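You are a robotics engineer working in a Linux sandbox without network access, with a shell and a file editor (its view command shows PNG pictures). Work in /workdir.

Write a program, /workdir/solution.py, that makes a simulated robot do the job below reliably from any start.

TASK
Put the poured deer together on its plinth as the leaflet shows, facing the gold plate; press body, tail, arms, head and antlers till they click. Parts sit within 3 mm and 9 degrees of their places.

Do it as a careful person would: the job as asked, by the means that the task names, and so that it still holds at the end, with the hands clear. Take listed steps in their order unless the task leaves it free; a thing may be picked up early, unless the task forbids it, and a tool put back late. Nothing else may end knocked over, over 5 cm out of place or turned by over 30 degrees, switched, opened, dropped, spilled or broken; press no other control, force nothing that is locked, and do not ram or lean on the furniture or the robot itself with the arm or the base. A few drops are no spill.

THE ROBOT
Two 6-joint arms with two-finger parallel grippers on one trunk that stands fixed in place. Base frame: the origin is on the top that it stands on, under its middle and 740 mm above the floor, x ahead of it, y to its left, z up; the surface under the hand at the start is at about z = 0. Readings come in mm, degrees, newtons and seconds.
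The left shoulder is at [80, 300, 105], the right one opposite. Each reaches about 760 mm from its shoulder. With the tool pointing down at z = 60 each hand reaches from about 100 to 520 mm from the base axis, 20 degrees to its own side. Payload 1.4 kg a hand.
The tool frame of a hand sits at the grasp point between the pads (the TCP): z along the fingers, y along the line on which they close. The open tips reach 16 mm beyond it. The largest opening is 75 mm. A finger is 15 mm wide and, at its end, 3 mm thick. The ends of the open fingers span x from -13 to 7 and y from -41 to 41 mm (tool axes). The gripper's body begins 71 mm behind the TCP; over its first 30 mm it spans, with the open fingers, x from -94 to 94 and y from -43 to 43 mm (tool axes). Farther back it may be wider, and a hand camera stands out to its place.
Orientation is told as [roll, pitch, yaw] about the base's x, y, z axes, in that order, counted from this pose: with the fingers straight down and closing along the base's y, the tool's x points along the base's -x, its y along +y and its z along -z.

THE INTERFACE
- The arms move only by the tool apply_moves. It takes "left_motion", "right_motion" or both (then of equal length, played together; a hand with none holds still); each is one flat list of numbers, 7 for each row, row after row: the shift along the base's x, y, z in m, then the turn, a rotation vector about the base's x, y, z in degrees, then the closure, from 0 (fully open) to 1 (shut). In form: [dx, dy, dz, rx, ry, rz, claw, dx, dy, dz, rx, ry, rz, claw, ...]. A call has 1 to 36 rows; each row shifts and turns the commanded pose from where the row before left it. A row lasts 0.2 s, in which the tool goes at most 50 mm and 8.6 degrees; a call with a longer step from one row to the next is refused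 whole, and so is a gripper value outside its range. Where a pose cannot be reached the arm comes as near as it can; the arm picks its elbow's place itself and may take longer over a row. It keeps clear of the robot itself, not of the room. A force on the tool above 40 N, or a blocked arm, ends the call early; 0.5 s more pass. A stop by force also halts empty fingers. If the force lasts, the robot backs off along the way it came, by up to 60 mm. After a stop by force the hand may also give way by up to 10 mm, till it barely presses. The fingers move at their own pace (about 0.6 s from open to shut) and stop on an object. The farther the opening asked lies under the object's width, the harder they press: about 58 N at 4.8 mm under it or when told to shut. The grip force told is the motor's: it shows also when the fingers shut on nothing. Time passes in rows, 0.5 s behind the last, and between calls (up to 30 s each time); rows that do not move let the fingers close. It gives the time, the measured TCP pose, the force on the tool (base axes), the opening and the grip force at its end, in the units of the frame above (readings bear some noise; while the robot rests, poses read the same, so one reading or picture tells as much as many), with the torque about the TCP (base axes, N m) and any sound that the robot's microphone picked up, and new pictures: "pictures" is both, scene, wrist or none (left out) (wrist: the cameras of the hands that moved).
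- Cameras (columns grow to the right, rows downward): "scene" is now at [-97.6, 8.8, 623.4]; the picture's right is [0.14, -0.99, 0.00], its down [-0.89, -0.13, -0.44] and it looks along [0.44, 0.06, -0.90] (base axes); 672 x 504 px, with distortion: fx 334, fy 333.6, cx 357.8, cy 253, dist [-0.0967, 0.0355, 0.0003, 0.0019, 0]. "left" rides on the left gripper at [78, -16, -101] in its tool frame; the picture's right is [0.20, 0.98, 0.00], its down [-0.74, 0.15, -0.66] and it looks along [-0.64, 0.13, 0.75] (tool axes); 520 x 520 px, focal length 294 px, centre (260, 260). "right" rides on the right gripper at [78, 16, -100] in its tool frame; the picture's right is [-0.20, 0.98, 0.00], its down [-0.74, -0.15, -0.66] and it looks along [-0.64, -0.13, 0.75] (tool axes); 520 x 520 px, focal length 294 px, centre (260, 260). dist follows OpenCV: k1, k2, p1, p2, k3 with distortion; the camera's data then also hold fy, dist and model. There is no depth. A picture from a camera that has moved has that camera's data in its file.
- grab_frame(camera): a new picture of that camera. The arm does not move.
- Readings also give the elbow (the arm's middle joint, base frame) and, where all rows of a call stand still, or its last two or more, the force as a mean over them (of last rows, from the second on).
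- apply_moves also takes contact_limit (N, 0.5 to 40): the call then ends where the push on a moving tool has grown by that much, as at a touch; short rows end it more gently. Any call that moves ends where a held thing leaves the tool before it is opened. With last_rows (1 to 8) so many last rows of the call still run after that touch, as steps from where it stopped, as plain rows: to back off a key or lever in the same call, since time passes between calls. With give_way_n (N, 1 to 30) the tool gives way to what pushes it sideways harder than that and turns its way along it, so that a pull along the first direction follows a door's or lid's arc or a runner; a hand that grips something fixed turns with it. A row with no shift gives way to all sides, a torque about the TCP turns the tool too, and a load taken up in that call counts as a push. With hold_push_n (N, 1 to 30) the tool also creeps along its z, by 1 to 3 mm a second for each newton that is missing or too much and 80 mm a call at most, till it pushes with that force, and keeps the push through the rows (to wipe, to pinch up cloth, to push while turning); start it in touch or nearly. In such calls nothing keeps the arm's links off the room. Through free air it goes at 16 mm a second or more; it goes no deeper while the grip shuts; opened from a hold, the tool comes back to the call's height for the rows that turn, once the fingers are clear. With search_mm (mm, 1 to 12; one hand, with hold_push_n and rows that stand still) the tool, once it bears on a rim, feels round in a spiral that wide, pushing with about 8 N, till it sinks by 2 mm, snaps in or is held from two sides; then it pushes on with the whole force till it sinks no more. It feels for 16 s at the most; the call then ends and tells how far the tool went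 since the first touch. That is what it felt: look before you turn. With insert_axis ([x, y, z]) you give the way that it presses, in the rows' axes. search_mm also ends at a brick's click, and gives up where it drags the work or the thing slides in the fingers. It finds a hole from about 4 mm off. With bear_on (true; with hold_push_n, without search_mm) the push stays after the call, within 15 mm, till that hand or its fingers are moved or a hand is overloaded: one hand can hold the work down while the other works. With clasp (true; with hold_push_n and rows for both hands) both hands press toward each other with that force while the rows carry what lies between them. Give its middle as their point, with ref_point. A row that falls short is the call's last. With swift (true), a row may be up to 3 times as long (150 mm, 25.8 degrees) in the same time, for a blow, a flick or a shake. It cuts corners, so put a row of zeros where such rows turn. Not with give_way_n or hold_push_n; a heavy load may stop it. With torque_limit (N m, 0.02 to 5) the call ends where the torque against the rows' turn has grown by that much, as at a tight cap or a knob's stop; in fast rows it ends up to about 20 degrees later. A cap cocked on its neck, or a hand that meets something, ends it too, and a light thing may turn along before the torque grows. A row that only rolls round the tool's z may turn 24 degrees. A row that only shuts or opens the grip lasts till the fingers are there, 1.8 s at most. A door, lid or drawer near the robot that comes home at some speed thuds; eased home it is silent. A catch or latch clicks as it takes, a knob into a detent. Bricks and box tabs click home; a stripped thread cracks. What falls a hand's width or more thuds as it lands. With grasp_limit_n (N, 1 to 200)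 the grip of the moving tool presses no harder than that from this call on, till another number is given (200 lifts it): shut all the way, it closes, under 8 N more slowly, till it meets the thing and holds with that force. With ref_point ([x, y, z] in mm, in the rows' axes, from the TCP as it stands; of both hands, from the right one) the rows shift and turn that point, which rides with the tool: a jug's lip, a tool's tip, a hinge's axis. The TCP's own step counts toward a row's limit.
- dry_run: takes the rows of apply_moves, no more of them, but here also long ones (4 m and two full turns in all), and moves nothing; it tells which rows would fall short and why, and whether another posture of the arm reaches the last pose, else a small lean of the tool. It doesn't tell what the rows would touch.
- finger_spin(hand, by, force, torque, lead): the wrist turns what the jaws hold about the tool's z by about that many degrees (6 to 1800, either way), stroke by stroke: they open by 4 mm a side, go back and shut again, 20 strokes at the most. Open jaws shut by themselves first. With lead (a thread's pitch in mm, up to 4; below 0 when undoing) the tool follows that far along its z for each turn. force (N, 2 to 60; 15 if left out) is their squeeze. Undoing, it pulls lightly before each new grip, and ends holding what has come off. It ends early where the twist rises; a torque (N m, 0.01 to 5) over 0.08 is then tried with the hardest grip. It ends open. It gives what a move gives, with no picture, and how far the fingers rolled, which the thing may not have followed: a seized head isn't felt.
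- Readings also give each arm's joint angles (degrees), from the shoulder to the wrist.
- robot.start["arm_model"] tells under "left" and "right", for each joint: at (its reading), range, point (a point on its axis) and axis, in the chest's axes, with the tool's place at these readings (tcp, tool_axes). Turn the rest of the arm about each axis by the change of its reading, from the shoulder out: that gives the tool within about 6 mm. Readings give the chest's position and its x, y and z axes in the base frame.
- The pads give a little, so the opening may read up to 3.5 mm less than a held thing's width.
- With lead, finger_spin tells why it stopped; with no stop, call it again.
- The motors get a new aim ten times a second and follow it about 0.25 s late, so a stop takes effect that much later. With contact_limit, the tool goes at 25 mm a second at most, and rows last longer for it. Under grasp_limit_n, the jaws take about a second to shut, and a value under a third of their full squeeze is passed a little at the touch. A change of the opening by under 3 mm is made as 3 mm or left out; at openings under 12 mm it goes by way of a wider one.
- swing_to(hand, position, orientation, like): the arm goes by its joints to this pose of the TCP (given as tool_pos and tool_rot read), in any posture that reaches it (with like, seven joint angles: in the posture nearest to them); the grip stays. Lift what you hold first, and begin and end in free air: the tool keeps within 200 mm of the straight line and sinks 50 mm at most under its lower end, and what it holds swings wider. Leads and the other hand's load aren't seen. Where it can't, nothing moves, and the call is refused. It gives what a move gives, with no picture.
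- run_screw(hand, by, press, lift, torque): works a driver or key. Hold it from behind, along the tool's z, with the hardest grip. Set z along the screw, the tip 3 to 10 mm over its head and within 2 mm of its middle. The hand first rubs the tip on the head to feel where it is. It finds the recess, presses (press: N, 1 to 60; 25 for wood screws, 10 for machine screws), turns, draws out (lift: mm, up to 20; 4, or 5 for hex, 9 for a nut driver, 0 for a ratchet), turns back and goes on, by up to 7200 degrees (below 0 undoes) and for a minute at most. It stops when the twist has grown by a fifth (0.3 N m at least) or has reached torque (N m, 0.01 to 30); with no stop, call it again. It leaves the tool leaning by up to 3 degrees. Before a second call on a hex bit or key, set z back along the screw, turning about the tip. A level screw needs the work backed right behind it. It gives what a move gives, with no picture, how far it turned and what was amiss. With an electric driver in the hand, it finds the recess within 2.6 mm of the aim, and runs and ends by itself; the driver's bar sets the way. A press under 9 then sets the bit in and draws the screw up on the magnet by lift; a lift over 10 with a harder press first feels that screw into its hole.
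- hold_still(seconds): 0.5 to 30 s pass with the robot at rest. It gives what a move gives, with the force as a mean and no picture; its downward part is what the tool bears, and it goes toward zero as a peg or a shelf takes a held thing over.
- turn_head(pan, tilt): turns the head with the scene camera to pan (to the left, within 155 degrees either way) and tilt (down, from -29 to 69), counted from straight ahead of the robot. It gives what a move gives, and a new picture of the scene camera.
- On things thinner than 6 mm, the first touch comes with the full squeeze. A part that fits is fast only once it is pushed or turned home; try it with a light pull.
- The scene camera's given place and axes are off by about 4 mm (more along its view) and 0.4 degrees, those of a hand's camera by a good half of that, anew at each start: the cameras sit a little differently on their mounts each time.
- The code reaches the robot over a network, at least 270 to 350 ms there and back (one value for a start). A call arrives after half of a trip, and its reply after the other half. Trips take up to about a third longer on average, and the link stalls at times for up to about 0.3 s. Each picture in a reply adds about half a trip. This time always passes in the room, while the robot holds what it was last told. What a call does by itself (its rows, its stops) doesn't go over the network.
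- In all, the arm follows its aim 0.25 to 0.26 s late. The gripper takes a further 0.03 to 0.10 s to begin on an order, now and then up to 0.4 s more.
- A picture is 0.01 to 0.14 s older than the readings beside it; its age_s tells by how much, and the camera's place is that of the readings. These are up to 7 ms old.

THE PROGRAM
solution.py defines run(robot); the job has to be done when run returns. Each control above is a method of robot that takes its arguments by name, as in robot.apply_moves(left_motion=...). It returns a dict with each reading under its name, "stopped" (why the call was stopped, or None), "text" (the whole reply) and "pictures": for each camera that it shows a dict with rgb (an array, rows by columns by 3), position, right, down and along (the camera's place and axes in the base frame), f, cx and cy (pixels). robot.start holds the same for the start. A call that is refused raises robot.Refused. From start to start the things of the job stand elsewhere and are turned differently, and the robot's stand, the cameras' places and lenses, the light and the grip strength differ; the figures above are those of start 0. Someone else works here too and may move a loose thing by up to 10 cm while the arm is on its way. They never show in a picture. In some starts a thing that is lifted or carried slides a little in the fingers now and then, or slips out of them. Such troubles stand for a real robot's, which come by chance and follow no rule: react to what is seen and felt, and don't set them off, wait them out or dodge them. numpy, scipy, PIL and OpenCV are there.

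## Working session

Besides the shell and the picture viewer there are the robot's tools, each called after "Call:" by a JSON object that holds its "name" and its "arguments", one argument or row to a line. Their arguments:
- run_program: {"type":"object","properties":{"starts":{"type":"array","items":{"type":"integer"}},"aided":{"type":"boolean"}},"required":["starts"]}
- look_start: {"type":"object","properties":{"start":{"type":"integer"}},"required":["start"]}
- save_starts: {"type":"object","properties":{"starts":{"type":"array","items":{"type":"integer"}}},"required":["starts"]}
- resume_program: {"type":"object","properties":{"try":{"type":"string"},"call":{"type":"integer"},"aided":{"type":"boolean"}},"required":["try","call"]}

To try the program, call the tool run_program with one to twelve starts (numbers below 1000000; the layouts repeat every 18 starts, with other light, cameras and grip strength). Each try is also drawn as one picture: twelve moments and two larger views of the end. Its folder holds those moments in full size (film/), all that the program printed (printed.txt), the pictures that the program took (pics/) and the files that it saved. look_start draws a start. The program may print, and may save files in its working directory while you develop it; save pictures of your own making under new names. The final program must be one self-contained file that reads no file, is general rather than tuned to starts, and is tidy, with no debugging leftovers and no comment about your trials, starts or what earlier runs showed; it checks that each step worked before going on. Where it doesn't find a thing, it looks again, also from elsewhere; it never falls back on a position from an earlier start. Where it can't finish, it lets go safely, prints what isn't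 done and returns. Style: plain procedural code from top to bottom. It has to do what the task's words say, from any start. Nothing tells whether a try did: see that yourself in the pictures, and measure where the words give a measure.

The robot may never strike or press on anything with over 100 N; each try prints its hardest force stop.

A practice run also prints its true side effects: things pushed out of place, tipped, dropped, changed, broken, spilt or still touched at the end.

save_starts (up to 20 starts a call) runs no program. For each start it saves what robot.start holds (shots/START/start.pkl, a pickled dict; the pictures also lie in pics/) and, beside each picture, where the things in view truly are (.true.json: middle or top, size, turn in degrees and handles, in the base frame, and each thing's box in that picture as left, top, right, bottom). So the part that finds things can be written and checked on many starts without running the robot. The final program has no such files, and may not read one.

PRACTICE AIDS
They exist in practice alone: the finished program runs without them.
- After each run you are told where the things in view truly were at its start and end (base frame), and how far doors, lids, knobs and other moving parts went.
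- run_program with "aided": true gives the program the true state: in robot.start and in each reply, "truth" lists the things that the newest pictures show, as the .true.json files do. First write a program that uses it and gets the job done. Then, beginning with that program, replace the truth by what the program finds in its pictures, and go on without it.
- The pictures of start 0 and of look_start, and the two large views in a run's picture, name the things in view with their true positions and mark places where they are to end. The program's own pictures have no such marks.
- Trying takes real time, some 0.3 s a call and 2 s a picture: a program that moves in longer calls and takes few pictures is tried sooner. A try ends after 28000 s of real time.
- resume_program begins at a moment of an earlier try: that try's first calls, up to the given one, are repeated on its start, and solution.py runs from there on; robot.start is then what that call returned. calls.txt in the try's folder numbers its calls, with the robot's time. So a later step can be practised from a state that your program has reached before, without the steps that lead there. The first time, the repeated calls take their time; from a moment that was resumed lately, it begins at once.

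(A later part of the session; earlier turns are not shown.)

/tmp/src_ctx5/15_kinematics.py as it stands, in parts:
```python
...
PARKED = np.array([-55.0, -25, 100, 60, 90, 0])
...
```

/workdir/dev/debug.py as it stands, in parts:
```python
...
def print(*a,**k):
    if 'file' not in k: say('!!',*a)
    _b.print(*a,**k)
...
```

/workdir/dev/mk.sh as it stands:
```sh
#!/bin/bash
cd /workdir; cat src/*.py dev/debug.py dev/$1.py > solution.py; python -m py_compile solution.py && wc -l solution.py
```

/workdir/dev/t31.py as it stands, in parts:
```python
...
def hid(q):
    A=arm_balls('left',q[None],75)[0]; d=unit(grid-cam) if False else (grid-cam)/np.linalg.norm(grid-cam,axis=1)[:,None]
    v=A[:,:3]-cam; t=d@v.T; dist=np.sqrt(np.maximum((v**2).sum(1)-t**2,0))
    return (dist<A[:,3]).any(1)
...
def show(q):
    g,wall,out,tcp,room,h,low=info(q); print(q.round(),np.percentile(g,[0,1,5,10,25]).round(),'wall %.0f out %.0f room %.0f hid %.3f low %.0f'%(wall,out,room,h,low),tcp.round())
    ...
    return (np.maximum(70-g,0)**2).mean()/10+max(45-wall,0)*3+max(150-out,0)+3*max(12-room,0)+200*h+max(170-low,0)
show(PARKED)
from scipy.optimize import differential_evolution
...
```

```bash
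cd /workdir; export OMP_NUM_THREADS=1 OPENBLAS_NUM_THREADS=1; python - <<'E'
src=open('/workdir/dev/t31.py').read().split('show(PARKED)')[0].replace("q[0]>62","q[0]>40").replace("[:-10]","[:-12]")
exec(src)
P=P*(1,1,1); P[:,1]=np.abs(P[:,1])
for c in [(-55,-25,100,60,90,0),(-8,-30,92,20,110,-80),(-60,0,80,80,90,0),(-60,-10,75,70,90,0),(-65,-10,70,75,90,0),(-75,5,65,80,90,0),(-25,-25,85,30,120,-60),(-35,-25,85,40,110,0)]:
    q=np.array(c,float); show(q)
    g0=grid; grid=P+(0,0,10); print('   things hidden',hid(q).sum(),'of',len(P)); grid=g0
    print('\n'.join('   '+''.join('#' if v else '.' for v in r) for r in hid(q).reshape(23,23)[::-2,::-1][4:]))
E
```

```text
2294
[ 113.08 -408.75    0.  ] [525.58 503.44  44.  ]
[-55. -25. 100.  60.  90.   0.] [-41. -14.  21.  50. 132.] wall 99 out 182 room 28 hid 0.221 low 250 [214. 520. 265.]
   things hidden 2 of 214
   ###....................
   #####..................
   ######.................
   #######................
   ########...............
   #########..............
   ###########............
   ############...........
[ -8. -30.  92.  20. 110. -80.] [ -2.  29.  52.  77. 146.] wall 196 out 149 room 35 hid 0.053 low 457 [334. 437. 524.]
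   things hidden 1 of 214
   .......................
   .......................
   .......................
   .......................
   .......................
   .......................
   ....######.............
   ###########............
[-60.   0.  80.  80.  90.   0.] [-19.  14.  45.  73. 162.] wall 35 out 276 room 8 hid 0.125 low 213 [206. 553. 230.]
   things hidden 1 of 214
   .......................
   .......................
   #......................
   ##.....................
   #####..................
   ########...............
   ##########.............
   .########..............
[-60. -10.  75.  70.  90.   0.] [-35. -10.  29.  62. 144.] wall 53 out 223 room 18 hid 0.144 low 308 [215. 568. 322.]
   things hidden 1 of 214
   .......................
   .......................
   ##.....................
   ####...................
   ######.................
   ########...............
   ##########.............
   ##########.............
[-65. -10.  70.  75.  90.   0.] [-37. -12.  27.  61. 143.] wall 57 out 208 room 13 hid 0.144 low 324 [185. 567. 338.]
   things hidden 1 of 214
   .......................
   #......................
   ##.....................
   ####...................
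   ######.................
   ########...............
   ##########.............
   ##########.............
[-75.   5.  65.  80.  90.   0.] [-11.  25.  56.  83. 174.] wall -14 out 289 room 8 hid 0.102 low 262 [147. 623. 278.]
   things hidden 1 of 214
   .......................
   .......................
   .......................
   #......................
   ####...................
   #######................
   #########..............
   #########..............
[-25. -25.  85.  30. 120. -60.] [ -8.  19.  45.  69. 154.] wall 116 out 164 room 32 hid 0.095 low 422 [273. 528. 496.]
   things hidden 1 of 214
   .......................
   .......................
   .......................
   .......................
   ##.....................
   ####...................
   ##########.............
   ###########............
[-35. -25.  85.  40. 110.   0.] [-10.  11.  38.  63. 149.] wall 110 out 163 room 32 hid 0.130 low 352 [281. 524. 435.]
   things hidden 1 of 214
   .......................
   .......................
   .......................
   ###....................
   #####..................
   ######.................
   ###########............
   ############...........
```

```bash
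cd /workdir; export OMP_NUM_THREADS=1 OPENBLAS_NUM_THREADS=1; python - <<'E'
src=open('/workdir/dev/t31.py').read().split('show(PARKED)')[0].replace("q[0]>62","q[0]>20").replace("[:-10]","[:-12]")
exec(src)
for c in [(-55,-25,100,60,90,0),(-20,-28,90,25,115,-70),(-20,-25,88,25,115,-70),(-20,-25,85,30,115,-30),(-20,-25,85,30,115,0),(-15,-25,85,30,115,0),(-15,-25,85,25,120,-60),(-20,-22,80,30,120,-60)]:
    q=np.array(c,float); show(q)
E
grep -n -A16 "^def check_table" src/75_looking.py; grep -n -A14 "^def open_pixels" src/*.py
```

```text
3615
[ 113.08 -408.75    0.  ] [525.58 503.44  44.  ]
[-55. -25. 100.  60.  90.   0.] [-41.  -7.  37.  87. 167.] wall 99 out 182 room 28 hid 0.221 low 250 [214. 520. 265.]
[-20. -28.  90.  25. 115. -70.] [ -6.  29.  62. 109. 194.] wall 146 out 158 room 34 hid 0.072 low 433 [297. 501. 502.]
[-20. -25.  88.  25. 115. -70.] [ -8.  27.  60. 108. 193.] wall 141 out 173 room 33 hid 0.083 low 434 [312. 506. 501.]
[-20. -25.  85.  30. 115. -30.] [ -8.  28.  60. 110. 199.] wall 144 out 164 room 32 hid 0.083 low 382 [316. 489. 480.]
[-20. -25.  85.  30. 115.   0.] [ -8.  28.  60. 104. 186.] wall 157 out 164 room 32 hid 0.083 low 373 [332. 474. 474.]
[-15. -25.  85.  30. 115.   0.] [ -7.  30.  61.  99. 182.] wall 180 out 164 room 32 hid 0.079 low 373 [346. 450. 474.]
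[-15. -25.  85.  25. 120. -60.] [ -7.  30.  62. 109. 197.] wall 156 out 164 room 32 hid 0.079 low 429 [311. 487. 514.]
[-20. -22.  80.  30. 120. -60.] [-11.  25.  59. 109. 197.] wall 133 out 171 room 29 hid 0.091 low 437 [299. 511. 515.]
404:def check_table(robot, lost=None):
405-    """Find anew the loose things, but for a lost one, that the head's camera does not see in their places."""
406-    view = scene_view(robot)
407-    for name in [name for name in ON_TABLE if things[name]["on"] is None and name != lost and seems_moved(view, name)]:
408-        find_in(view, name)
409-        seek_with_load(robot, name)
410-
411-
412-def link_arms(robot):
413-    """Let both hands' cameras see one thing at the same time, which tells how the arms stand to each other."""
414-    for name in ("plinth", "head", "body"):
415-        seek(robot, name)
416-        for hand in HANDS:
417-            def dislike(rays):
418-                return from_above(45)(rays) + 3 * SIDE[hand] * rays[:, 1]
419-
420-            q = viewing_joints(hand, middle_of(name, pose_of(name)), 220, dislike, [name])
src/52_finding.py:18:def open_pixels(view, covers):
src/52_finding.py-19-    """1 where neither the robot nor one of the covers (thing, piece) is in the picture, else 0."""
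src/52_finding.py-20-    back, taken = inverse(view["pose"]), np.zeros(view["rgb"].shape[:2], np.uint8)
src/52_finding.py-21-    poses = poses_without()
src/52_finding.py-22-    for name, piece in covers:
src/52_finding.py-23-        paint(taken, view, apply(back @ poses[name], SHAPES[name]["corners"][piece["index"]]), 1)
src/52_finding.py-24-    for hand in HANDS:
src/52_finding.py-25-        for shape, _, T in fingers_of(hand):
src/52_finding.py-26-            corners = apply(back @ pose_of(hand) @ T, shape["corners"])
src/52_finding.py-27-            for piece in shape["pieces"]:
src/52_finding.py-28-                paint(taken, view, corners[piece["index"]], 1)
src/52_finding.py-29-        for *centre, radius in np.vstack([balls_now(hand)[ON_FINGERS:], (*arm_base(hand), 50)]):
src/52_finding.py-30-            centre = apply(back, centre)
src/52_finding.py-31-            if centre[2] > 1.5 * radius and np.hypot(*centre[:2]) < 1.6 * centre[2]:
src/52_finding.py-32-                size = radius * view["focal"][0] / centre[2]
```

```bash
cd /workdir; export OMP_NUM_THREADS=1 OPENBLAS_NUM_THREADS=1; sed -i 's/^PARKED = .*/PARKED = np.array([-20.0, -25, 85, 30, 115, -30])/' src/15_kinematics.py; (python dev/sim.py 2 0 2 4 6 8 10 12 14 16 > /tmp/simA.txt 2>&1 &) ; timeout 570 python dev/sim.py 2 1 3 5 7 9 11 13 15 17 > /tmp/simB.txt 2>&1; cat /tmp/simA.txt /tmp/simB.txt | cut -c1-260
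```

```text
0 8 file (1)R29>30|sele (0)L0>1|bo (1)R14>15|ta (0)R0>1|orar (10)L7>R>8|grar (10)R19>L>8|co (2)R7>9|he (5)L0>t1 (0)L15>14|goan (1)R19>22|blan (4)L50>49 33
2 57->14 [ 38.   0. -22.] 9s file (0)L0>0|sele (0)L0>2|bo (6)L14>t15 (1)L14>12|ta (10)R0>r0 (2)R29>31|orar (10)R7>L>11^ pL9(3)|grar (10)R16>85^ pL0(4)|co (8)R0>t1 (2)L7>8|he (6)L0>t1 (1)L19>19|goan (17)R9>r7 (8)L45>42^ pL29(9)|blan[50s] (20)R14>r14 (6)L50>50^ 
4 9 file (1)L14>13|sele (0)L0>2|bo (1)L14>15|ta (2)R0>1|orar (10)R7>L>11^ pR19(2)|grar (12)L6>R>21^ pL0(3)|co (2)L0>1|he (7)R15>16|goan (2)R29>30|blan (16)R9>L>R>28 55
6 7 file (0)L0>1|sele (0)L0>0|bo (1)R0>0|ta (3)R19>20|orar (10)L7>R>10|grar (10)R6>L>9|co (2)R7>7|he (1)L19>19|goan (1)R19>20|blan (10)R9>r10 (2)L29>30 32
8 12 file (0)L0>0|bo (1)L14>16|ta (4)L0>1|orar (14)L2>R>40^ pL9(2)|grar (12)R14>L>11^ pL9(7)|co (3)L14>15^|he (0)L15>14|goan (1)L19>18|blan (11)R0>r0 (1)L29>30 25
10 8 file (0)L0>1|sele (0)L0>1|bo (2)R29>30|ta (11)R0>r0 (3)L19>19|orar (10)R26>L>9|grar (12)R10>L>0^ pL0(3)|co (1)L0>0|he (0)L9>12|goan[63s] (23)R0>L>t6 (10)R20>L>29|blan (16)R59>L>58^ pL30(1) 106
12 7 file (0)L0>1|sele (0)L0>1|bo (1)L14>13|ta (0)R0>1|orar (10)L16>R>11|grar (10)R6>L>10|co (7)L29>30|he (2)L9>t8 (0)R9>10|goan (1)R19>19|blan (11)R9>r11 (3)L29>31 39
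14 13 file (0)L0>0|sele (0)L0>0|bo (2)L14>14|ta (10)R0>r1 (2)R29>30|orar (10)R7>L>9|grar (12)R10>L>8|co (3)L14>15|he (5)L0>t1 (0)L15>14|goan (4)R39>40|blan (17)R59>L>58^ pL29(1) 53
16 12 file (1)L14>16|sele (0)L0>0|bo (1)L14>14|ta (11)R0>r1 (3)L19>18|orar (10)L7>R>31|grar (10)R6>L>20|co (3)L14>15|he (1)L19>20|goan (5)R39>40|blan (12)R9>r9 (3)L39>40 25
1 12 file (0)L0>0|sele (0)L0>2|bo (2)L29>30|ta (11)R0>r1 (2)L29>29|orar (12)R7>L>10|grar (10)R6>L>10|co (2)L7>6|he (6)R11>t12 (0)L9>8|goan (15)L50>R>75^ pL29(1)|blan (10)R9>r9 (1)L19>21 63
3 24->9 [ 27.  27. -22.] 22s file (0)R14>15|sele (0)R14>14|bo (1)L14>15|ta (5)R14>14|orar (11)R16>L>0|grar[72s] (22)L21>R>40^ pL9(2)|co (2)L0>2|he (5)L0>t0 (0)L9>9|goan (11)R0>r0 (1)L29>30|blan (10)R9>r10 (2)L29>30 139
5 9 file (0)L14>15|sele (0)L14>15|bo (1)L14>16|ta (3)R19>18|orar (10)L7>R>19|grar (10)R10>L>9|co (10)L14>t15 (1)L0>0|he (0)L9>10|goan (2)R29>29|blan (11)R9>r9 (3)L29>29 36
7 9 file (0)L0>0|sele (0)L0>0|bo (1)L14>15|ta (4)L22>23|orar (10)R13>L>1|grar (10)R10>L>10|co (7)R0>t0 (1)L0>1|he (1)L0>2|goan (6)L29>30|blan (11)R9>r8 (2)L19>19 25
9 16 file (0)R14>13|sele (2)L29>29|bo (1)R14>11|ta (1)R0>1|orar (15)R7>L>41^ pR9(2)|grar (12)L10>R>19^ pL59(12)|co (4)R22>22^|he (1)R29>28|goan (1)R19>19|blan (12)R14>r16 (1)R29>29 48
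11 24->13 [ 27. -27. -22.] 14s file (0)L0>0|sele (0)L0>0|bo (1)L14>12|ta (5)L14>15^ pL0(0)|orar (12)L20>R>39|grar (12)R8>L>1|co (8)R0>t0 (2)L7>8|he (0)L15>16|goan (6)R59>60|blan (15)L70>R>60^ pL29(2) 66
13 16 file (0)L0>1|sele (0)L0>0|bo (6)R45>45^ pL14(1)|ta (6)R22>21|orar (10)R13>L>19|grar (12)R10>L>21^ pL9(8)|co (2)L7>6|he (0)L15>13|goan (3)L29>28|blan (11)R0>r0 (2)L29>31 33
15 9 file (0)R14>15|sele (0)L14>14|bo (2)L14>15|ta (10)R0>r2 (2)R29>29|orar (10)R16>L>21|co (9)L29>31^|he (1)R19>19|goan (16)R0>L>R>39|blan (3)R29>29 42
17 16 file (0)L14>14|sele (0)L0>1|bo (1)L14>14|ta (11)R0>r0 (3)L19>20|orar (11)R7>L>19^ pL19(7)|grar (10)R10>L>19|co (3)L14>14|he (6)L9>t9 (0)L15>15|goan (13)R14>r16 (2)L29>28|blan (7)L59>57 52
```

```bash
cd /workdir; dev/mk.sh full
```

```text
2949 solution.py
```

Call:
{"name": "run_program", "arguments": {
  "starts": [182,200,191,187,183,190,184,189,193,197,188,181]
}}

```text
start 182: the program ran to its end; ended at 1912 s after 644 calls; force stops 1, the hardest at 40 N; side effects: none; picture: runs/036_start182/film.png
truly, at the start (base frame, mm): figure plinth middle [202.0, 221.0, 32.0], turned -161.0 degrees; deer leg middle [286.0, -54.0, 18.0], turned -26.0 degrees; deer leg middle [273.0, 14.0, 18.0], turned -159.0 degrees; bell collar middle [409.0, -58.0, 6.0], turned -35.0 degrees; deer body middle [523.0, 247.0, 37.0], turned 31.0 degrees; deer head middle [199.0, 87.0, 23.0], turned -84.0 degrees; deer tail middle [389.0, -264.0, 51.0], turned -99.0 degrees; deer arm middle [216.0, -110.0, 10.0], turned -93.0 degrees; antler middle [384.0, -221.0, 61.0], turned 171.0 degrees; deer arm middle [221.0, -222.0, 10.0], turned 144.0 degrees; antler middle [365.0, -346.0, 61.0], turned -9.0 degrees; figure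 parts rack middle [385.0, -264.0, 22.0], turned -99.0 degrees; deer leaflet middle [624.0, -83.0, 133.0], turned -99.0 degrees
truly, at the end (base frame, mm): figure plinth middle [240.0, 221.0, 32.0], turned 175.0 degrees; deer leg middle [223.0, 223.0, 32.0], turned -72.0 degrees; bell collar middle [240.0, 226.0, 106.0], turned -180.0 degrees; deer body middle [239.0, 216.0, 87.0], turned 175.0 degrees; deer head middle [241.0, 225.0, 135.0], turned 175.0 degrees; deer tail middle [237.0, 187.0, 74.0], turned 175.0 degrees; deer arm middle [204.0, 224.0, 89.0], turned 173.0 degrees; antler middle [221.0, 224.0, 176.0], turned 174.0 degrees; deer arm middle [276.0, 218.0, 89.0], turned 175.0 degrees; antler middle [261.0, 220.0, 175.0], turned 174.0 degrees
gold antler: the fingers missed the gold antler
blue antler: the blue antler has slipped out of the left hand
The deer is put together.

start 200: the program ran to its end; ended at 2032 s after 724 calls; force stops 0; side effects: none; picture: runs/036_start200/film.png
truly, at the start (base frame, mm): figure plinth middle [202.0, 221.0, 32.0], turned -161.0 degrees; deer leg middle [286.0, -54.0, 18.0], turned -26.0 degrees; deer leg middle [273.0, 14.0, 18.0], turned -159.0 degrees; bell collar middle [409.0, -58.0, 6.0], turned -35.0 degrees; deer body middle [523.0, 247.0, 37.0], turned 31.0 degrees; deer head middle [199.0, 87.0, 23.0], turned -84.0 degrees; deer tail middle [389.0, -264.0, 51.0], turned -99.0 degrees; deer arm middle [216.0, -110.0, 10.0], turned -93.0 degrees; antler middle [384.0, -221.0, 61.0], turned 171.0 degrees; deer arm middle [221.0, -222.0, 10.0], turned 144.0 degrees; antler middle [365.0, -346.0, 61.0], turned -9.0 degrees; figure parts rack middle [385.0, -264.0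, 22.0], turned -99.0 degrees; deer leaflet middle [624.0, -83.0, 133.0], turned -99.0 degrees
truly, at the end (base frame, mm): figure plinth middle [241.0, 222.0, 32.0], turned 175.0 degrees; deer leg middle [224.0, 223.0, 32.0], turned 72.0 degrees; bell collar middle [241.0, 226.0, 106.0], turned 175.0 degrees; deer body middle [241.0, 217.0, 87.0], turned 175.0 degrees; deer head middle [242.0, 226.0, 135.0], turned 175.0 degrees; deer tail middle [238.0, 188.0, 74.0], turned 176.0 degrees; deer arm middle [205.0, 225.0, 89.0], turned 174.0 degrees; antler middle [221.0, 225.0, 176.0], turned 174.0 degrees; deer arm middle [277.0, 219.0, 89.0], turned 175.0 degrees; antler middle [262.0, 221.0, 176.0], turned 174.0 degrees
green arm: the right arm stopped on its way: stopped in row 21 (right hand): the held thing left the tool; the commanded pose is now the measured one
green arm: the green arm has slipped out of the right hand
The deer is put together.

start 191: the program ran to its end; ended at 1870 s after 619 calls; force stops 0; side effects: none; picture: runs/036_start191/film.png
truly, at the start (base frame, mm): figure plinth middle [210.0, 224.0, 32.0], turned -142.0 degrees; deer leg middle [330.0, 69.0, 18.0], turned 105.0 degrees; deer leg middle [375.0, 488.0, 18.0], turned -17.0 degrees; bell collar middle [452.0, -144.0, 6.0], turned -10.0 degrees; deer body middle [450.0, 448.0, 37.0], turned -75.0 degrees; deer head middle [431.0, 311.0, 23.0], turned -157.0 degrees; deer tail middle [467.0, 75.0, 51.0], turned -89.0 degrees; deer arm middle [357.0, 409.0, 10.0], turned 170.0 degrees; antler middle [455.0, 117.0, 61.0], turned -179.0 degrees; deer arm middle [259.0, 109.0, 10.0], turned -94.0 degrees; antler middle [457.0, -9.0, 61.0],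 turned 1.0 degrees; deer leaflet middle [654.0, 279.0, 133.0], turned -92.0 degrees; figure parts rack middle [463.0, 75.0, 22.0], turned -89.0 degrees
truly, at the end (base frame, mm): figure plinth middle [250.0, 227.0, 32.0], turned -165.0 degrees; deer leg middle [234.0, 223.0, 32.0], turned -96.0 degrees; bell collar middle [249.0, 232.0, 106.0], turned -168.0 degrees; deer body middle [251.0, 222.0, 87.0], turned -165.0 degrees; deer head middle [249.0, 231.0, 136.0], turned -165.0 degrees; deer tail middle [258.0, 194.0, 74.0], turned -164.0 degrees; deer arm middle [215.0, 218.0, 89.0], turned -165.0 degrees; antler middle [231.0, 223.0, 176.0], turned -165.0 degrees; antler middle [271.0, 233.0, 175.0], turned -165.0 degrees
orange arm: the orange arm has slipped out of the left hand
blue antler: the blue antler has slipped out of the right hand
blue antler: the blue antler has slipped out of the right hand
The deer is put together.

start 187: the program ran to its end; ended at 1511 s after 541 calls; force stops 0; side effects: none; picture: runs/036_start187/film.png
truly, at the start (base frame, mm): figure plinth middle [236.0, 231.0, 32.0], turned -56.0 degrees; deer leg middle [167.0, 116.0, 18.0], turned 32.0 degrees; deer leg middle [394.0, 91.0, 18.0], turned 17.0 degrees; bell collar middle [454.0, -288.0, 6.0], turned 14.0 degrees; deer body middle [403.0, 347.0, 37.0], turned -58.0 degrees; deer head middle [406.0, 507.0, 23.0], turned 146.0 degrees; deer tail middle [283.0, -159.0, 51.0], turned -74.0 degrees; deer arm middle [298.0, 2.0, 10.0], turned 8.0 degrees; antler middle [260.0, -122.0, 61.0], turned -164.0 degrees; deer arm middle [299.0, 60.0, 10.0], turned -155.0 degrees; antler middle [295.0, -243.0, 61.0], turned 16.0 degrees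; figure parts rack middle [279.0, -160.0, 22.0], turned -74.0 degrees; deer leaflet middle [618.0, -10.0, 133.0], turned -83.0 degrees
truly, at the end (base frame, mm): figure plinth middle [236.0, 230.0, 32.0], turned -57.0 degrees; deer leg middle [244.0, 216.0, 32.0], turned 4.0 degrees; deer leg middle [226.0, 244.0, 32.0], turned 23.0 degrees; bell collar middle [232.0, 228.0, 106.0], turned -57.0 degrees; deer body middle [240.0, 233.0, 87.0], turned -57.0 degrees; deer head middle [232.0, 228.0, 135.0], turned -56.0 degrees; deer tail middle [264.0, 249.0, 74.0], turned -58.0 degrees; deer arm middle [255.0, 200.0, 89.0], turned -56.0 degrees; antler middle [246.0, 214.0, 176.0], turned -57.0 degrees; deer arm middle [216.0, 261.0, 89.0], turned -57.0 degrees; antler middle [223.0, 248.0, 175.0], turned -55.0 degrees
green arm: the left arm stopped on its way: stopped in row 10 (left hand): the held thing left the tool; the commanded pose is now the measured one
green arm: the green arm has slipped out of the left hand
The deer is put together.

start 183: the program ran to its end; ended at 1754 s after 628 calls; force stops 0; side effects: none; picture: runs/036_start183/film.png
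truly, at the start (base frame, mm): figure plinth middle [180.0, 83.0, 32.0], turned 2.0 degrees; deer leg middle [489.0, -57.0, 18.0], turned -172.0 degrees; deer leg middle [396.0, -70.0, 18.0], turned -150.0 degrees; bell collar middle [383.0, -1.0, 6.0], turned -35.0 degrees; deer body middle [510.0, 242.0, 37.0], turned 109.0 degrees; deer head middle [311.0, 356.0, 23.0], turned 159.0 degrees; deer tail middle [292.0, -172.0, 51.0], turned -96.0 degrees; deer arm middle [465.0, -321.0, 10.0], turned 153.0 degrees; antler middle [286.0, -129.0, 61.0], turned 174.0 degrees; deer arm middle [245.0, -178.0, 10.0], turned -50.0 degrees; antler middle [272.0, -254.0, 61.0], turned -6.0 degrees; figure parts rack middle [289.0, -171.0, 22.0], turned -96.0 degrees; deer leaflet middle [666.0, -35.0, 133.0], turned -91.0 degrees
truly, at the end (base frame, mm): figure plinth middle [208.0, 110.0, 32.0], turned -21.0 degrees; deer leg middle [192.0, 116.0, 32.0], turned -135.0 degrees; bell collar middle [206.0, 105.0, 106.0], turned -20.0 degrees; deer body middle [210.0, 115.0, 87.0], turned -21.0 degrees; deer head middle [206.0, 106.0, 136.0], turned -20.0 degrees; deer tail middle [220.0, 142.0, 74.0], turned -22.0 degrees; deer arm middle [241.0, 97.0, 89.0], turned -21.0 degrees; antler middle [226.0, 104.0, 176.0], turned -20.0 degrees; deer arm middle [174.0, 123.0, 89.0], turned -22.0 degrees; antler middle [188.0, 118.0, 175.0], turned -19.0 degrees
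The deer is put together.

start 190: the program ran to its end; ended at 1720 s after 613 calls; force stops 0; side effects: none; picture: runs/036_start190/film.png
truly, at the start (base frame, mm): figure plinth middle [204.0, 52.0, 32.0], turned 159.0 degrees; deer leg middle [384.0, 314.0, 18.0], turned -72.0 degrees; deer leg middle [423.0, 70.0, 18.0], turned 2.0 degrees; bell collar middle [227.0, -96.0, 6.0], turned -111.0 degrees; deer body middle [138.0, 209.0, 37.0], turned -167.0 degrees; deer head middle [448.0, 387.0, 23.0], turned -174.0 degrees; deer tail middle [348.0, -203.0, 51.0], turned -63.0 degrees; deer arm middle [319.0, 152.0, 10.0], turned -133.0 degrees; antler middle [319.0, -171.0, 61.0], turned -153.0 degrees; deer arm middle [228.0, -257.0, 10.0], turned 168.0 degrees; antler middle [376.0, -284.0, 61.0], turned 27.0 degrees; figure parts rack middle [345.0, -205.0, 22.0], turned -63.0 degrees; deer leaflet middle [576.0, 33.0, 133.0], turned -96.0 degrees
truly, at the end (base frame, mm): figure plinth middle [204.0, 52.0, 32.0], turned 157.0 degrees; deer leg middle [188.0, 58.0, 32.0], turned -77.0 degrees; bell collar middle [205.0, 56.0, 106.0], turned 156.0 degrees; deer body middle [202.0, 47.0, 87.0], turned 156.0 degrees; deer head middle [206.0, 56.0, 136.0], turned 157.0 degrees; deer tail middle [190.0, 21.0, 74.0], turned 156.0 degrees; deer arm middle [171.0, 67.0, 89.0], turned 156.0 degrees; antler middle [187.0, 59.0, 177.0], turned 158.0 degrees; deer arm middle [237.0, 38.0, 89.0], turned 157.0 degrees; antler middle [225.0, 44.0, 175.0], turned 157.0 degrees
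collar: the collar is not where it should be
The deer is put together.

start 184: the program ran to its end; ended at 1058 s after 310 calls; force stops 0; side effects: none; picture: runs/036_start184/film.png
truly, at the start (base frame, mm): figure plinth middle [297.0, 70.0, 32.0], turned -147.0 degrees; deer leg middle [205.0, 260.0, 18.0], turned -176.0 degrees; deer leg middle [297.0, 230.0, 18.0], turned 80.0 degrees; bell collar middle [158.0, -118.0, 6.0], turned -125.0 degrees; deer body middle [128.0, 47.0, 37.0], turned 87.0 degrees; deer head middle [125.0, 178.0, 23.0], turned -167.0 degrees; deer tail middle [323.0, -149.0, 51.0], turned -72.0 degrees; deer arm middle [394.0, -333.0, 10.0], turned -81.0 degrees; antler middle [299.0, -113.0, 61.0], turned -162.0 degrees; deer arm middle [425.0, 74.0, 10.0], turned -63.0 degrees; antler middle [338.0, -233.0, 61.0], turned 18.0 degrees; figure parts rack middle [319.0, -150.0, 22.0], turned -72.0 degrees; deer leaflet middle [582.0, 111.0, 133.0], turned -90.0 degrees
truly, at the end (base frame, mm): figure plinth middle [296.0, 69.0, 32.0], turned -146.0 degrees; deer leg middle [310.0, 79.0, 32.0], turned 38.0 degrees; deer leg middle [281.0, 60.0, 32.0], turned -7.0 degrees; bell collar middle [158.0, -118.0, 6.0], turned -125.0 degrees; deer body middle [102.0, 90.0, 29.0], turned -120.0 degrees; deer head middle [125.0, 179.0, 23.0], turned -179.0 degrees; deer tail middle [323.0, -149.0, 51.0], turned -72.0 degrees; deer arm middle [394.0, -333.0, 10.0], turned -81.0 degrees; antler middle [299.0, -113.0, 61.0], turned -162.0 degrees; deer arm middle [425.0, 74.0, 10.0], turned -63.0 degrees; antler middle [338.0, -233.0, 61.0], turned 18.0 degrees
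body: the left arm stopped on its way: stopped in row 9 (left hand): the held thing left the tool; the commanded pose is now the measured one
body: the body has slipped out of the left hand
body: the left arm can't go on
body: the body had to be pushed to where it can be taken hold of
body: the left arm stopped on its way: stopped in row 35 (left hand): the held thing left the tool; the commanded pose is now the measured one
body: the body has slipped out of the left hand
body: the body had to be pushed to where it can be taken hold of
body: the body had to be pushed to where it can be taken hold of
body: the left arm can't go on
body: the left arm can't go on
Stopping: the body could not be brought home.
Not done: body, tail, orange arm, green arm, collar, head, gold antler, blue antler.

start 189: the program ran to its end; ended at 1401 s after 546 calls; force stops 0; side effects: none; picture: runs/036_start189/film.png
truly, at the start (base frame, mm): figure plinth middle [437.0, -113.0, 32.0], turned -169.0 degrees; deer leg middle [220.0, 50.0, 18.0], turned -104.0 degrees; deer leg middle [341.0, 265.0, 18.0], turned 139.0 degrees; bell collar middle [333.0, -71.0, 6.0], turned 121.0 degrees; deer body middle [136.0, 30.0, 37.0], turned -9.0 degrees; deer head middle [387.0, 101.0, 23.0], turned 158.0 degrees; deer tail middle [367.0, -308.0, 51.0], turned -114.0 degrees; deer arm middle [226.0, -335.0, 10.0], turned 143.0 degrees; antler middle [374.0, -265.0, 61.0], turned 156.0 degrees; deer arm middle [318.0, -149.0, 10.0], turned -44.0 degrees; antler middle [322.0, -380.0, 61.0], turned -24.0 degrees; figure parts rack middle [363.0, -307.0, 22.0], turned -114.0 degrees; deer leaflet middle [624.0, -101.0, 133.0], turned -91.0 degrees
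truly, at the end (base frame, mm): figure plinth middle [437.0, -115.0, 32.0], turned -169.0 degrees; deer leg middle [420.0, -118.0, 32.0], turned -77.0 degrees; deer leg middle [454.0, -112.0, 32.0], turned -2.0 degrees; bell collar middle [436.0, -110.0, 106.0], turned -169.0 degrees; deer body middle [438.0, -120.0, 87.0], turned -169.0 degrees; deer head middle [437.0, -111.0, 136.0], turned -168.0 degrees; deer tail middle [443.0, -148.0, 74.0], turned -170.0 degrees; deer arm middle [402.0, -122.0, 89.0], turned -169.0 degrees; antler middle [418.0, -119.0, 176.0], turned -168.0 degrees; deer arm middle [472.0, -108.0, 89.0], turned -169.0 degrees; antler middle [458.0, -111.0, 175.0], turned -169.0 degrees
green arm: the green arm does not click
The deer is put together.

start 193: the program ran to its end; ended at 1369 s after 498 calls; force stops 0; side effects: none; picture: runs/036_start193/film.png
truly, at the start (base frame, mm): figure plinth middle [403.0, 187.0, 32.0], turned -145.0 degrees; deer leg middle [317.0, 10.0, 18.0], turned 46.0 degrees; deer leg middle [336.0, 315.0, 18.0], turned 42.0 degrees; bell collar middle [221.0, 19.0, 6.0], turned -144.0 degrees; deer body middle [156.0, 180.0, 37.0], turned -125.0 degrees; deer head middle [248.0, 179.0, 23.0], turned 92.0 degrees; deer tail middle [377.0, -147.0, 51.0], turned -105.0 degrees; deer arm middle [483.0, -141.0, 10.0], turned 19.0 degrees; antler middle [377.0, -104.0, 61.0], turned 165.0 degrees; deer arm middle [270.0, -195.0, 10.0], turned -169.0 degrees; antler middle [344.0, -225.0, 61.0], turned -15.0 degrees; figure parts rack middle [373.0, -146.0, 22.0], turned -105.0 degrees; deer leaflet middle [612.0, 200.0, 133.0], turned -94.0 degrees
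truly, at the end (base frame, mm): figure plinth middle [403.0, 183.0, 32.0], turned -151.0 degrees; deer leg middle [389.0, 175.0, 32.0], turned -15.0 degrees; bell collar middle [401.0, 187.0, 106.0], turned -154.0 degrees; deer body middle [406.0, 179.0, 87.0], turned -151.0 degrees; deer head middle [402.0, 187.0, 136.0], turned -150.0 degrees; deer tail middle [420.0, 154.0, 74.0], turned -149.0 degrees; deer arm middle [372.0, 166.0, 89.0], turned -151.0 degrees; antler middle [387.0, 174.0, 177.0], turned -151.0 degrees; antler middle [422.0, 195.0, 175.0], turned -150.0 degrees
The deer is put together.

start 197: the program ran to its end; ended at 1644 s after 632 calls; force stops 0; side effects: none; picture: runs/036_start197/film.png
truly, at the start (base frame, mm): figure plinth middle [429.0, 180.0, 32.0], turned -72.0 degrees; deer leg middle [463.0, 8.0, 18.0], turned -48.0 degrees; deer leg middle [235.0, 170.0, 18.0], turned -52.0 degrees; bell collar middle [313.0, 127.0, 6.0], turned -91.0 degrees; deer body middle [251.0, 268.0, 37.0], turned -44.0 degrees; deer head middle [484.0, 442.0, 23.0], turned 140.0 degrees; deer tail middle [333.0, -129.0, 51.0], turned -91.0 degrees; deer arm middle [229.0, -82.0, 10.0], turned 14.0 degrees; antler middle [323.0, -87.0, 61.0], turned 179.0 degrees; deer arm middle [242.0, 67.0, 10.0], turned -151.0 degrees; antler middle [320.0, -213.0, 61.0], turned -1.0 degrees; figure parts rack middle [329.0, -129.0, 22.0], turned -91.0 degrees; deer leaflet middle [645.0, 125.0, 133.0], turned -84.0 degrees
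truly, at the end (base frame, mm): figure plinth middle [430.0, 180.0, 32.0], turned -72.0 degrees; deer leg middle [436.0, 164.0, 32.0], turned -56.0 degrees; deer leg middle [425.0, 196.0, 32.0], turned 105.0 degrees; bell collar middle [426.0, 179.0, 106.0], turned -69.0 degrees; deer body middle [435.0, 182.0, 87.0], turned -72.0 degrees; deer head middle [426.0, 179.0, 135.0], turned -71.0 degrees; deer tail middle [463.0, 191.0, 74.0], turned -72.0 degrees; deer arm middle [441.0, 146.0, 89.0], turned -74.0 degrees; antler middle [436.0, 161.0, 176.0], turned -72.0 degrees; deer arm middle [419.0, 214.0, 89.0], turned -72.0 degrees; antler middle [423.0, 200.0, 176.0], turned -71.0 degrees
orange arm: the orange arm does not click
blue antler: the fingers missed the blue antler
The deer is put together.

start 188: the program ran to its end; ended at 1593 s after 587 calls; force stops 0; side effects: none; picture: runs/036_start188/film.png
truly, at the start (base frame, mm): figure plinth middle [371.0, 162.0, 32.0], turned 173.0 degrees; deer leg middle [293.0, 345.0, 18.0], turned 11.0 degrees; bell collar middle [326.0, 263.0, 6.0], turned 120.0 degrees; deer body middle [470.0, 365.0, 37.0], turned -139.0 degrees; deer head middle [223.0, 134.0, 23.0], turned 82.0 degrees; deer tail middle [319.0, -25.0, 51.0], turned -93.0 degrees; deer arm middle [487.0, 220.0, 10.0], turned 134.0 degrees; antler middle [310.0, 17.0, 61.0], turned 177.0 degrees; deer arm middle [465.0, -14.0, 10.0], turned -129.0 degrees; antler middle [304.0, -109.0, 61.0], turned -3.0 degrees; figure parts rack middle [315.0, -25.0, 22.0], turned -93.0 degrees; deer leaflet middle [656.0, 103.0, 133.0], turned -91.0 degrees
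truly, at the end (base frame, mm): figure plinth middle [292.0, 170.0, 32.0], turned 168.0 degrees; deer leg middle [276.0, 173.0, 32.0], turned -95.0 degrees; bell collar middle [293.0, 174.0, 106.0], turned 169.0 degrees; deer body middle [291.0, 165.0, 87.0], turned 169.0 degrees; deer head middle [293.0, 174.0, 135.0], turned 169.0 degrees; deer tail middle [286.0, 136.0, 74.0], turned 168.0 degrees; deer arm middle [257.0, 177.0, 89.0], turned 169.0 degrees; antler middle [274.0, 174.0, 176.0], turned 169.0 degrees; deer arm middle [327.0, 163.0, 89.0], turned 169.0 degrees; antler middle [314.0, 166.0, 175.0], turned 169.0 degrees
body: the body is not where it should be
body: the body has slipped out of the left hand
The deer is put together.

start 181: the program ran to its end; ended at 2031 s after 673 calls; force stops 0; side effects: none; picture: runs/036_start181/film.png
truly, at the start (base frame, mm): figure plinth middle [414.0, 221.0, 32.0], turned 7.0 degrees; deer leg middle [156.0, -31.0, 18.0], turned -61.0 degrees; deer leg middle [309.0, 7.0, 18.0], turned 111.0 degrees; bell collar middle [272.0, -104.0, 6.0], turned -22.0 degrees; deer body middle [475.0, 28.0, 37.0], turned -121.0 degrees; deer head middle [172.0, 211.0, 23.0], turned -2.0 degrees; deer tail middle [415.0, -143.0, 51.0], turned -87.0 degrees; deer arm middle [251.0, -257.0, 10.0], turned 139.0 degrees; antler middle [402.0, -102.0, 61.0], turned -177.0 degrees; deer arm middle [312.0, -178.0, 10.0], turned -42.0 degrees; antler middle [408.0, -227.0, 61.0], turned 3.0 degrees; figure parts rack middle [411.0, -143.0, 22.0], turned -87.0 degrees; deer leaflet middle [654.0, 61.0, 133.0], turned -95.0 degrees
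truly, at the end (base frame, mm): figure plinth middle [414.0, 220.0, 32.0], turned 6.0 degrees; deer leg middle [397.0, 218.0, 32.0], turned 60.0 degrees; bell collar middle [414.0, 215.0, 106.0], turned 7.0 degrees; deer body middle [414.0, 225.0, 87.0], turned 7.0 degrees; deer head middle [414.0, 216.0, 136.0], turned 7.0 degrees; deer tail middle [410.0, 254.0, 74.0], turned 5.0 degrees; antler middle [433.0, 224.0, 176.0], turned 7.0 degrees; deer arm middle [378.0, 216.0, 89.0], turned 6.0 degrees; antler middle [393.0, 218.0, 175.0], turned 8.0 degrees
orange arm: the orange arm has slipped out of the right hand
orange arm: the right arm can't go on
orange arm: the right arm can't go on
orange arm: the orange arm had to be pushed to where it can be taken hold of
collar: the collar is not where it should be
The deer is put together.
```

```bash
cd /workdir; sed -n '/plan body/,$p' runs/036_start184/out.txt | cut -c1-190 | grep -v "^\[[0-9]*\] look" | head -120
```

```text
[113] plan body left to plinth 1.0 pad [ 0. -0. 52.] tilt 15 14 0s
[124] grip body [ 0.3  0.3 -0.6  0.3  0.  -0.1] 45.6 44.2
[126] plan body left to plinth 0.2 pad [ 1. -0. 51.] tilt 14 14 0s
[127]   ~ stopped in row 9 (left hand): the held thing left the tool; the commanded pose is now the measured one
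[127] !! body: the left arm stopped on its way: stopped in row 9 (left hand): the held thing left the tool; the commanded pose is now the measured one
[128] !! body: the body has slipped out of the left hand
[135] seek body
[137] clue body [86.4 22.  31. ] scene
[143]   again body [0.87, 0.75, 0.83] up [0.72, -0.69, -0.08] moved [-1.7 -1.2 -0.2 -5.   5.7 -2.4]
[143]   again body [0.35, 0.48, 0.48] up [0.73, 0.67, 0.09] moved [-1.3 -0.1  0.6  0.7  0.4  0.4]
[143]   again body [0.35, 0.35, 0.35] up [-0.26, -0.61, -0.75] moved [0. 0. 0. 0. 0. 0.]
[143]   again body [0.35, 0.35, 0.35] up [0.58, 0.48, -0.65] moved [0. 0. 0. 0. 0. 0.]
[143]   again body [0.69, 0.62, 0.65] up [-0.72, 0.68, -0.08] moved [-1.5 -1.2 -0.5 -1.6  2.  -1.6]
[143]   settled 3 fit 0.85 lead 0.31
[143] FALLEN body True [79.7 25.9 31. ] up [0.72, -0.69, -0.08] tilt 94 low -0.4 None truth [] 61s
[143] plan body left to right 19.8 pad [ 3. -0. 55.] tilt 43  7s
[150]   ~ left hand out of reach, approached as far as the arm can: row 4 (row 4: the arm would meet the robot's body; short by 3.0 mm and 0.0 degrees)
[151] !! body: the left arm can't go on
[158] seek body
[160] clue body [86.5 22.  31. ] scene
[166]   again body [0.83, 0.71, 0.85] up [0.73, -0.68, -0.09] moved [-1.7 -1.8 -1.2 -3.2  4.5 -2.4]
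[166]   again body [0.35, 0.46, 0.35] up [-0.49, -0.51, -0.71] moved [-2.7 -1.2 -1.5 -3.6 -8.5  1.7]
[166]   again body [0.35, 0.35, 0.35] up [0.7, 0.19, -0.69] moved [0. 0. 0. 0. 0. 0.]
[166]   again body [0.35, 0.48, 0.5] up [-0.75, -0.65, 0.1] moved [ -0.8  -2.5  -8.7  -9.8 -10.1   2.2]
[166]   again body [0.35, 0.48, 0.49] up [0.73, 0.67, 0.09] moved [-0.6 -1.1 -0.6  3.8 -1.3  0.1]
[166]   settled 3 fit 0.84 lead 0.42
[166] FALLEN body True [80.5 26.6 31.1] up [0.73, -0.68, -0.09] tilt 94 low -0.4 None truth [] 59s
[166] plan body left to right 24.3 pad [ 3. -0. 55.] tilt 43  21s
[166] plan_shove body ('right', array([ 61.1, -22.2,   0. ]), np.float64(14.7))
[181] !! body: the body had to be pushed to where it can be taken hold of
[188] seek body
[190] clue body [128.7   2.7  31. ] scene
[196]   again body [0.9, 0.98, 0.91] up [0.73, -0.68, -0.08] moved [-0.5 -1.7 -1.3 -1.8  2.6 -0.8]
[196]   again body [0.35, 0.59, 0.56] up [0.74, 0.67, 0.08] moved [-1.2 -3.7 -5.3 -9.   3.3  3.1]
[196]   again body [0.35, 0.35, 0.49] up [-0.61, -0.52, -0.6] moved [-1.5  1.7  0.6  1.  -4.1  8.3]
[196]   again body [0.35, 0.35, 0.35] up [-0.52, -0.19, -0.83] moved [0. 0. 0. 0. 0. 0.]
[196]   again body [0.35, 0.35, 0.48] up [-0.77, -0.62, -0.1] moved [ 1.5 -0.1 -3.6 -7.2  0.3 -2. ]
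[196]   settled 3 fit 0.94 lead 0.47
[196] FALLEN body True [126.6   6.8  30.5] up [0.73, -0.68, -0.08] tilt 94 low -1.0 None truth [] 68s
[196] plan body left to plinth 9.1 pad [-3.  1. 54.] tilt 43 59 6s
[209] grip body [ 0.   0.1 -0.4 -0.  -0.1 -0.2] 46.4 45.9
[211] plan body left to plinth 5.7 pad [-4.  1. 55.] tilt 43 60 0s
[212]   ~ stopped in row 35 (left hand): the held thing left the tool; the commanded pose is now the measured one
[212] !! body: the left arm stopped on its way: stopped in row 35 (left hand): the held thing left the tool; the commanded pose is now the measured one
[213] !! body: the body has slipped out of the left hand
[224] seek body
[226] clue body [ 27.3 153.4  31. ] scene
[232]   again body [0.94, 0.96, 0.86] up [0.01, 0.99, -0.14] moved [-0.3 -0.8 -1.2  2.1  0.5 -1. ]
[232]   again body [0.35, 0.35, 0.35] up [-0.74, -0.17, -0.65] moved [0. 0. 0. 0. 0. 0.]
[232]   again body [0.35, 0.35, 0.35] up [0.17, 0.01, -0.98] moved [0. 0. 0. 0. 0. 0.]
[232]   again body [0.35, 0.35, 0.35] up [-0.38, 0.74, -0.55] moved [0. 0. 0. 0. 0. 0.]
[232]   again body [0.45, 0.35, 0.35] up [-0.04, 0.92, -0.38] moved [  0.9  -0.4  -0.6   4.   10.  -11. ]
[232]   settled 3 fit 0.95 lead 0.65
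[232] FALLEN body True [ 27.3 160.1  31.7] up [0.01, 0.99, -0.14] tilt 98 low -0.5 None truth [] 63s
[232] plan body None
[232] plan_shove body ('right', array([ 49.8, -41.8,   0. ]), np.float64(31.5))
[248] !! body: the body had to be pushed to where it can be taken hold of
[255] seek body
[257] clue body [ 72.5 118.5  31. ] scene
[263]   again body [0.94, 0.85, 0.9] up [-0.01, 0.99, -0.14] moved [ 0.1 -2.2 -1.9 -0.3  0.7 -1.2]
[263]   again body [0.35, 0.48, 0.35] up [0.01, 1.0, -0.04] moved [ 2.1 -3.2 -2.8  1.6  1.8  0.7]
[263]   again body [0.35, 0.35, 0.35] up [0.64, 0.14, -0.75] moved [0. 0. 0. 0. 0. 0.]
[263]   again body [0.35, 0.35, 0.35] up [0.06, -0.21, -0.98] moved [0. 0. 0. 0. 0. 0.]
[263]   again body [0.35, 0.35, 0.35] up [0.13, 0.37, -0.92] moved [0. 0. 0. 0. 0. 0.]
[263]   settled 3 fit 0.92 lead 0.55
[263] FALLEN body True [ 75.3 123.8  31.9] up [-0.01, 0.99, -0.14] tilt 98 low -0.2 None truth [] 72s
[263] plan body left to right 9.9 pad [ 1.  3. 55.] tilt 17  5s
[263] plan_shove body ('right', array([ 49.8, -41.8,   0. ]), np.float64(23.2))
[278] !! body: the body had to be pushed to where it can be taken hold of
[285] seek body
[287] clue body [113.9  82.1  31. ] scene
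[292]   ~ left hand out of reach, approached as far as the arm can: row 7 (row 7: the arm would meet the robot's body; short by 2.0 mm and 6.0 degrees)
[293] !! body: the left arm can't go on
[299] seek body
[301] clue body [114.   82.1  31. ] scene
[306]   ~ left hand out of reach, approached as far as the arm can: row 7 (row 7: the arm would meet the robot's body; short by 1.0 mm and 6.0 degrees)
[307] !! body: the left arm can't go on
[307] !! Stopping: the body could not be brought home.
[310] !! Not done: body, tail, orange arm, green arm, collar, head, gold antler, blue antler.
[310] real time 2422 cpu 547 MB 322
```

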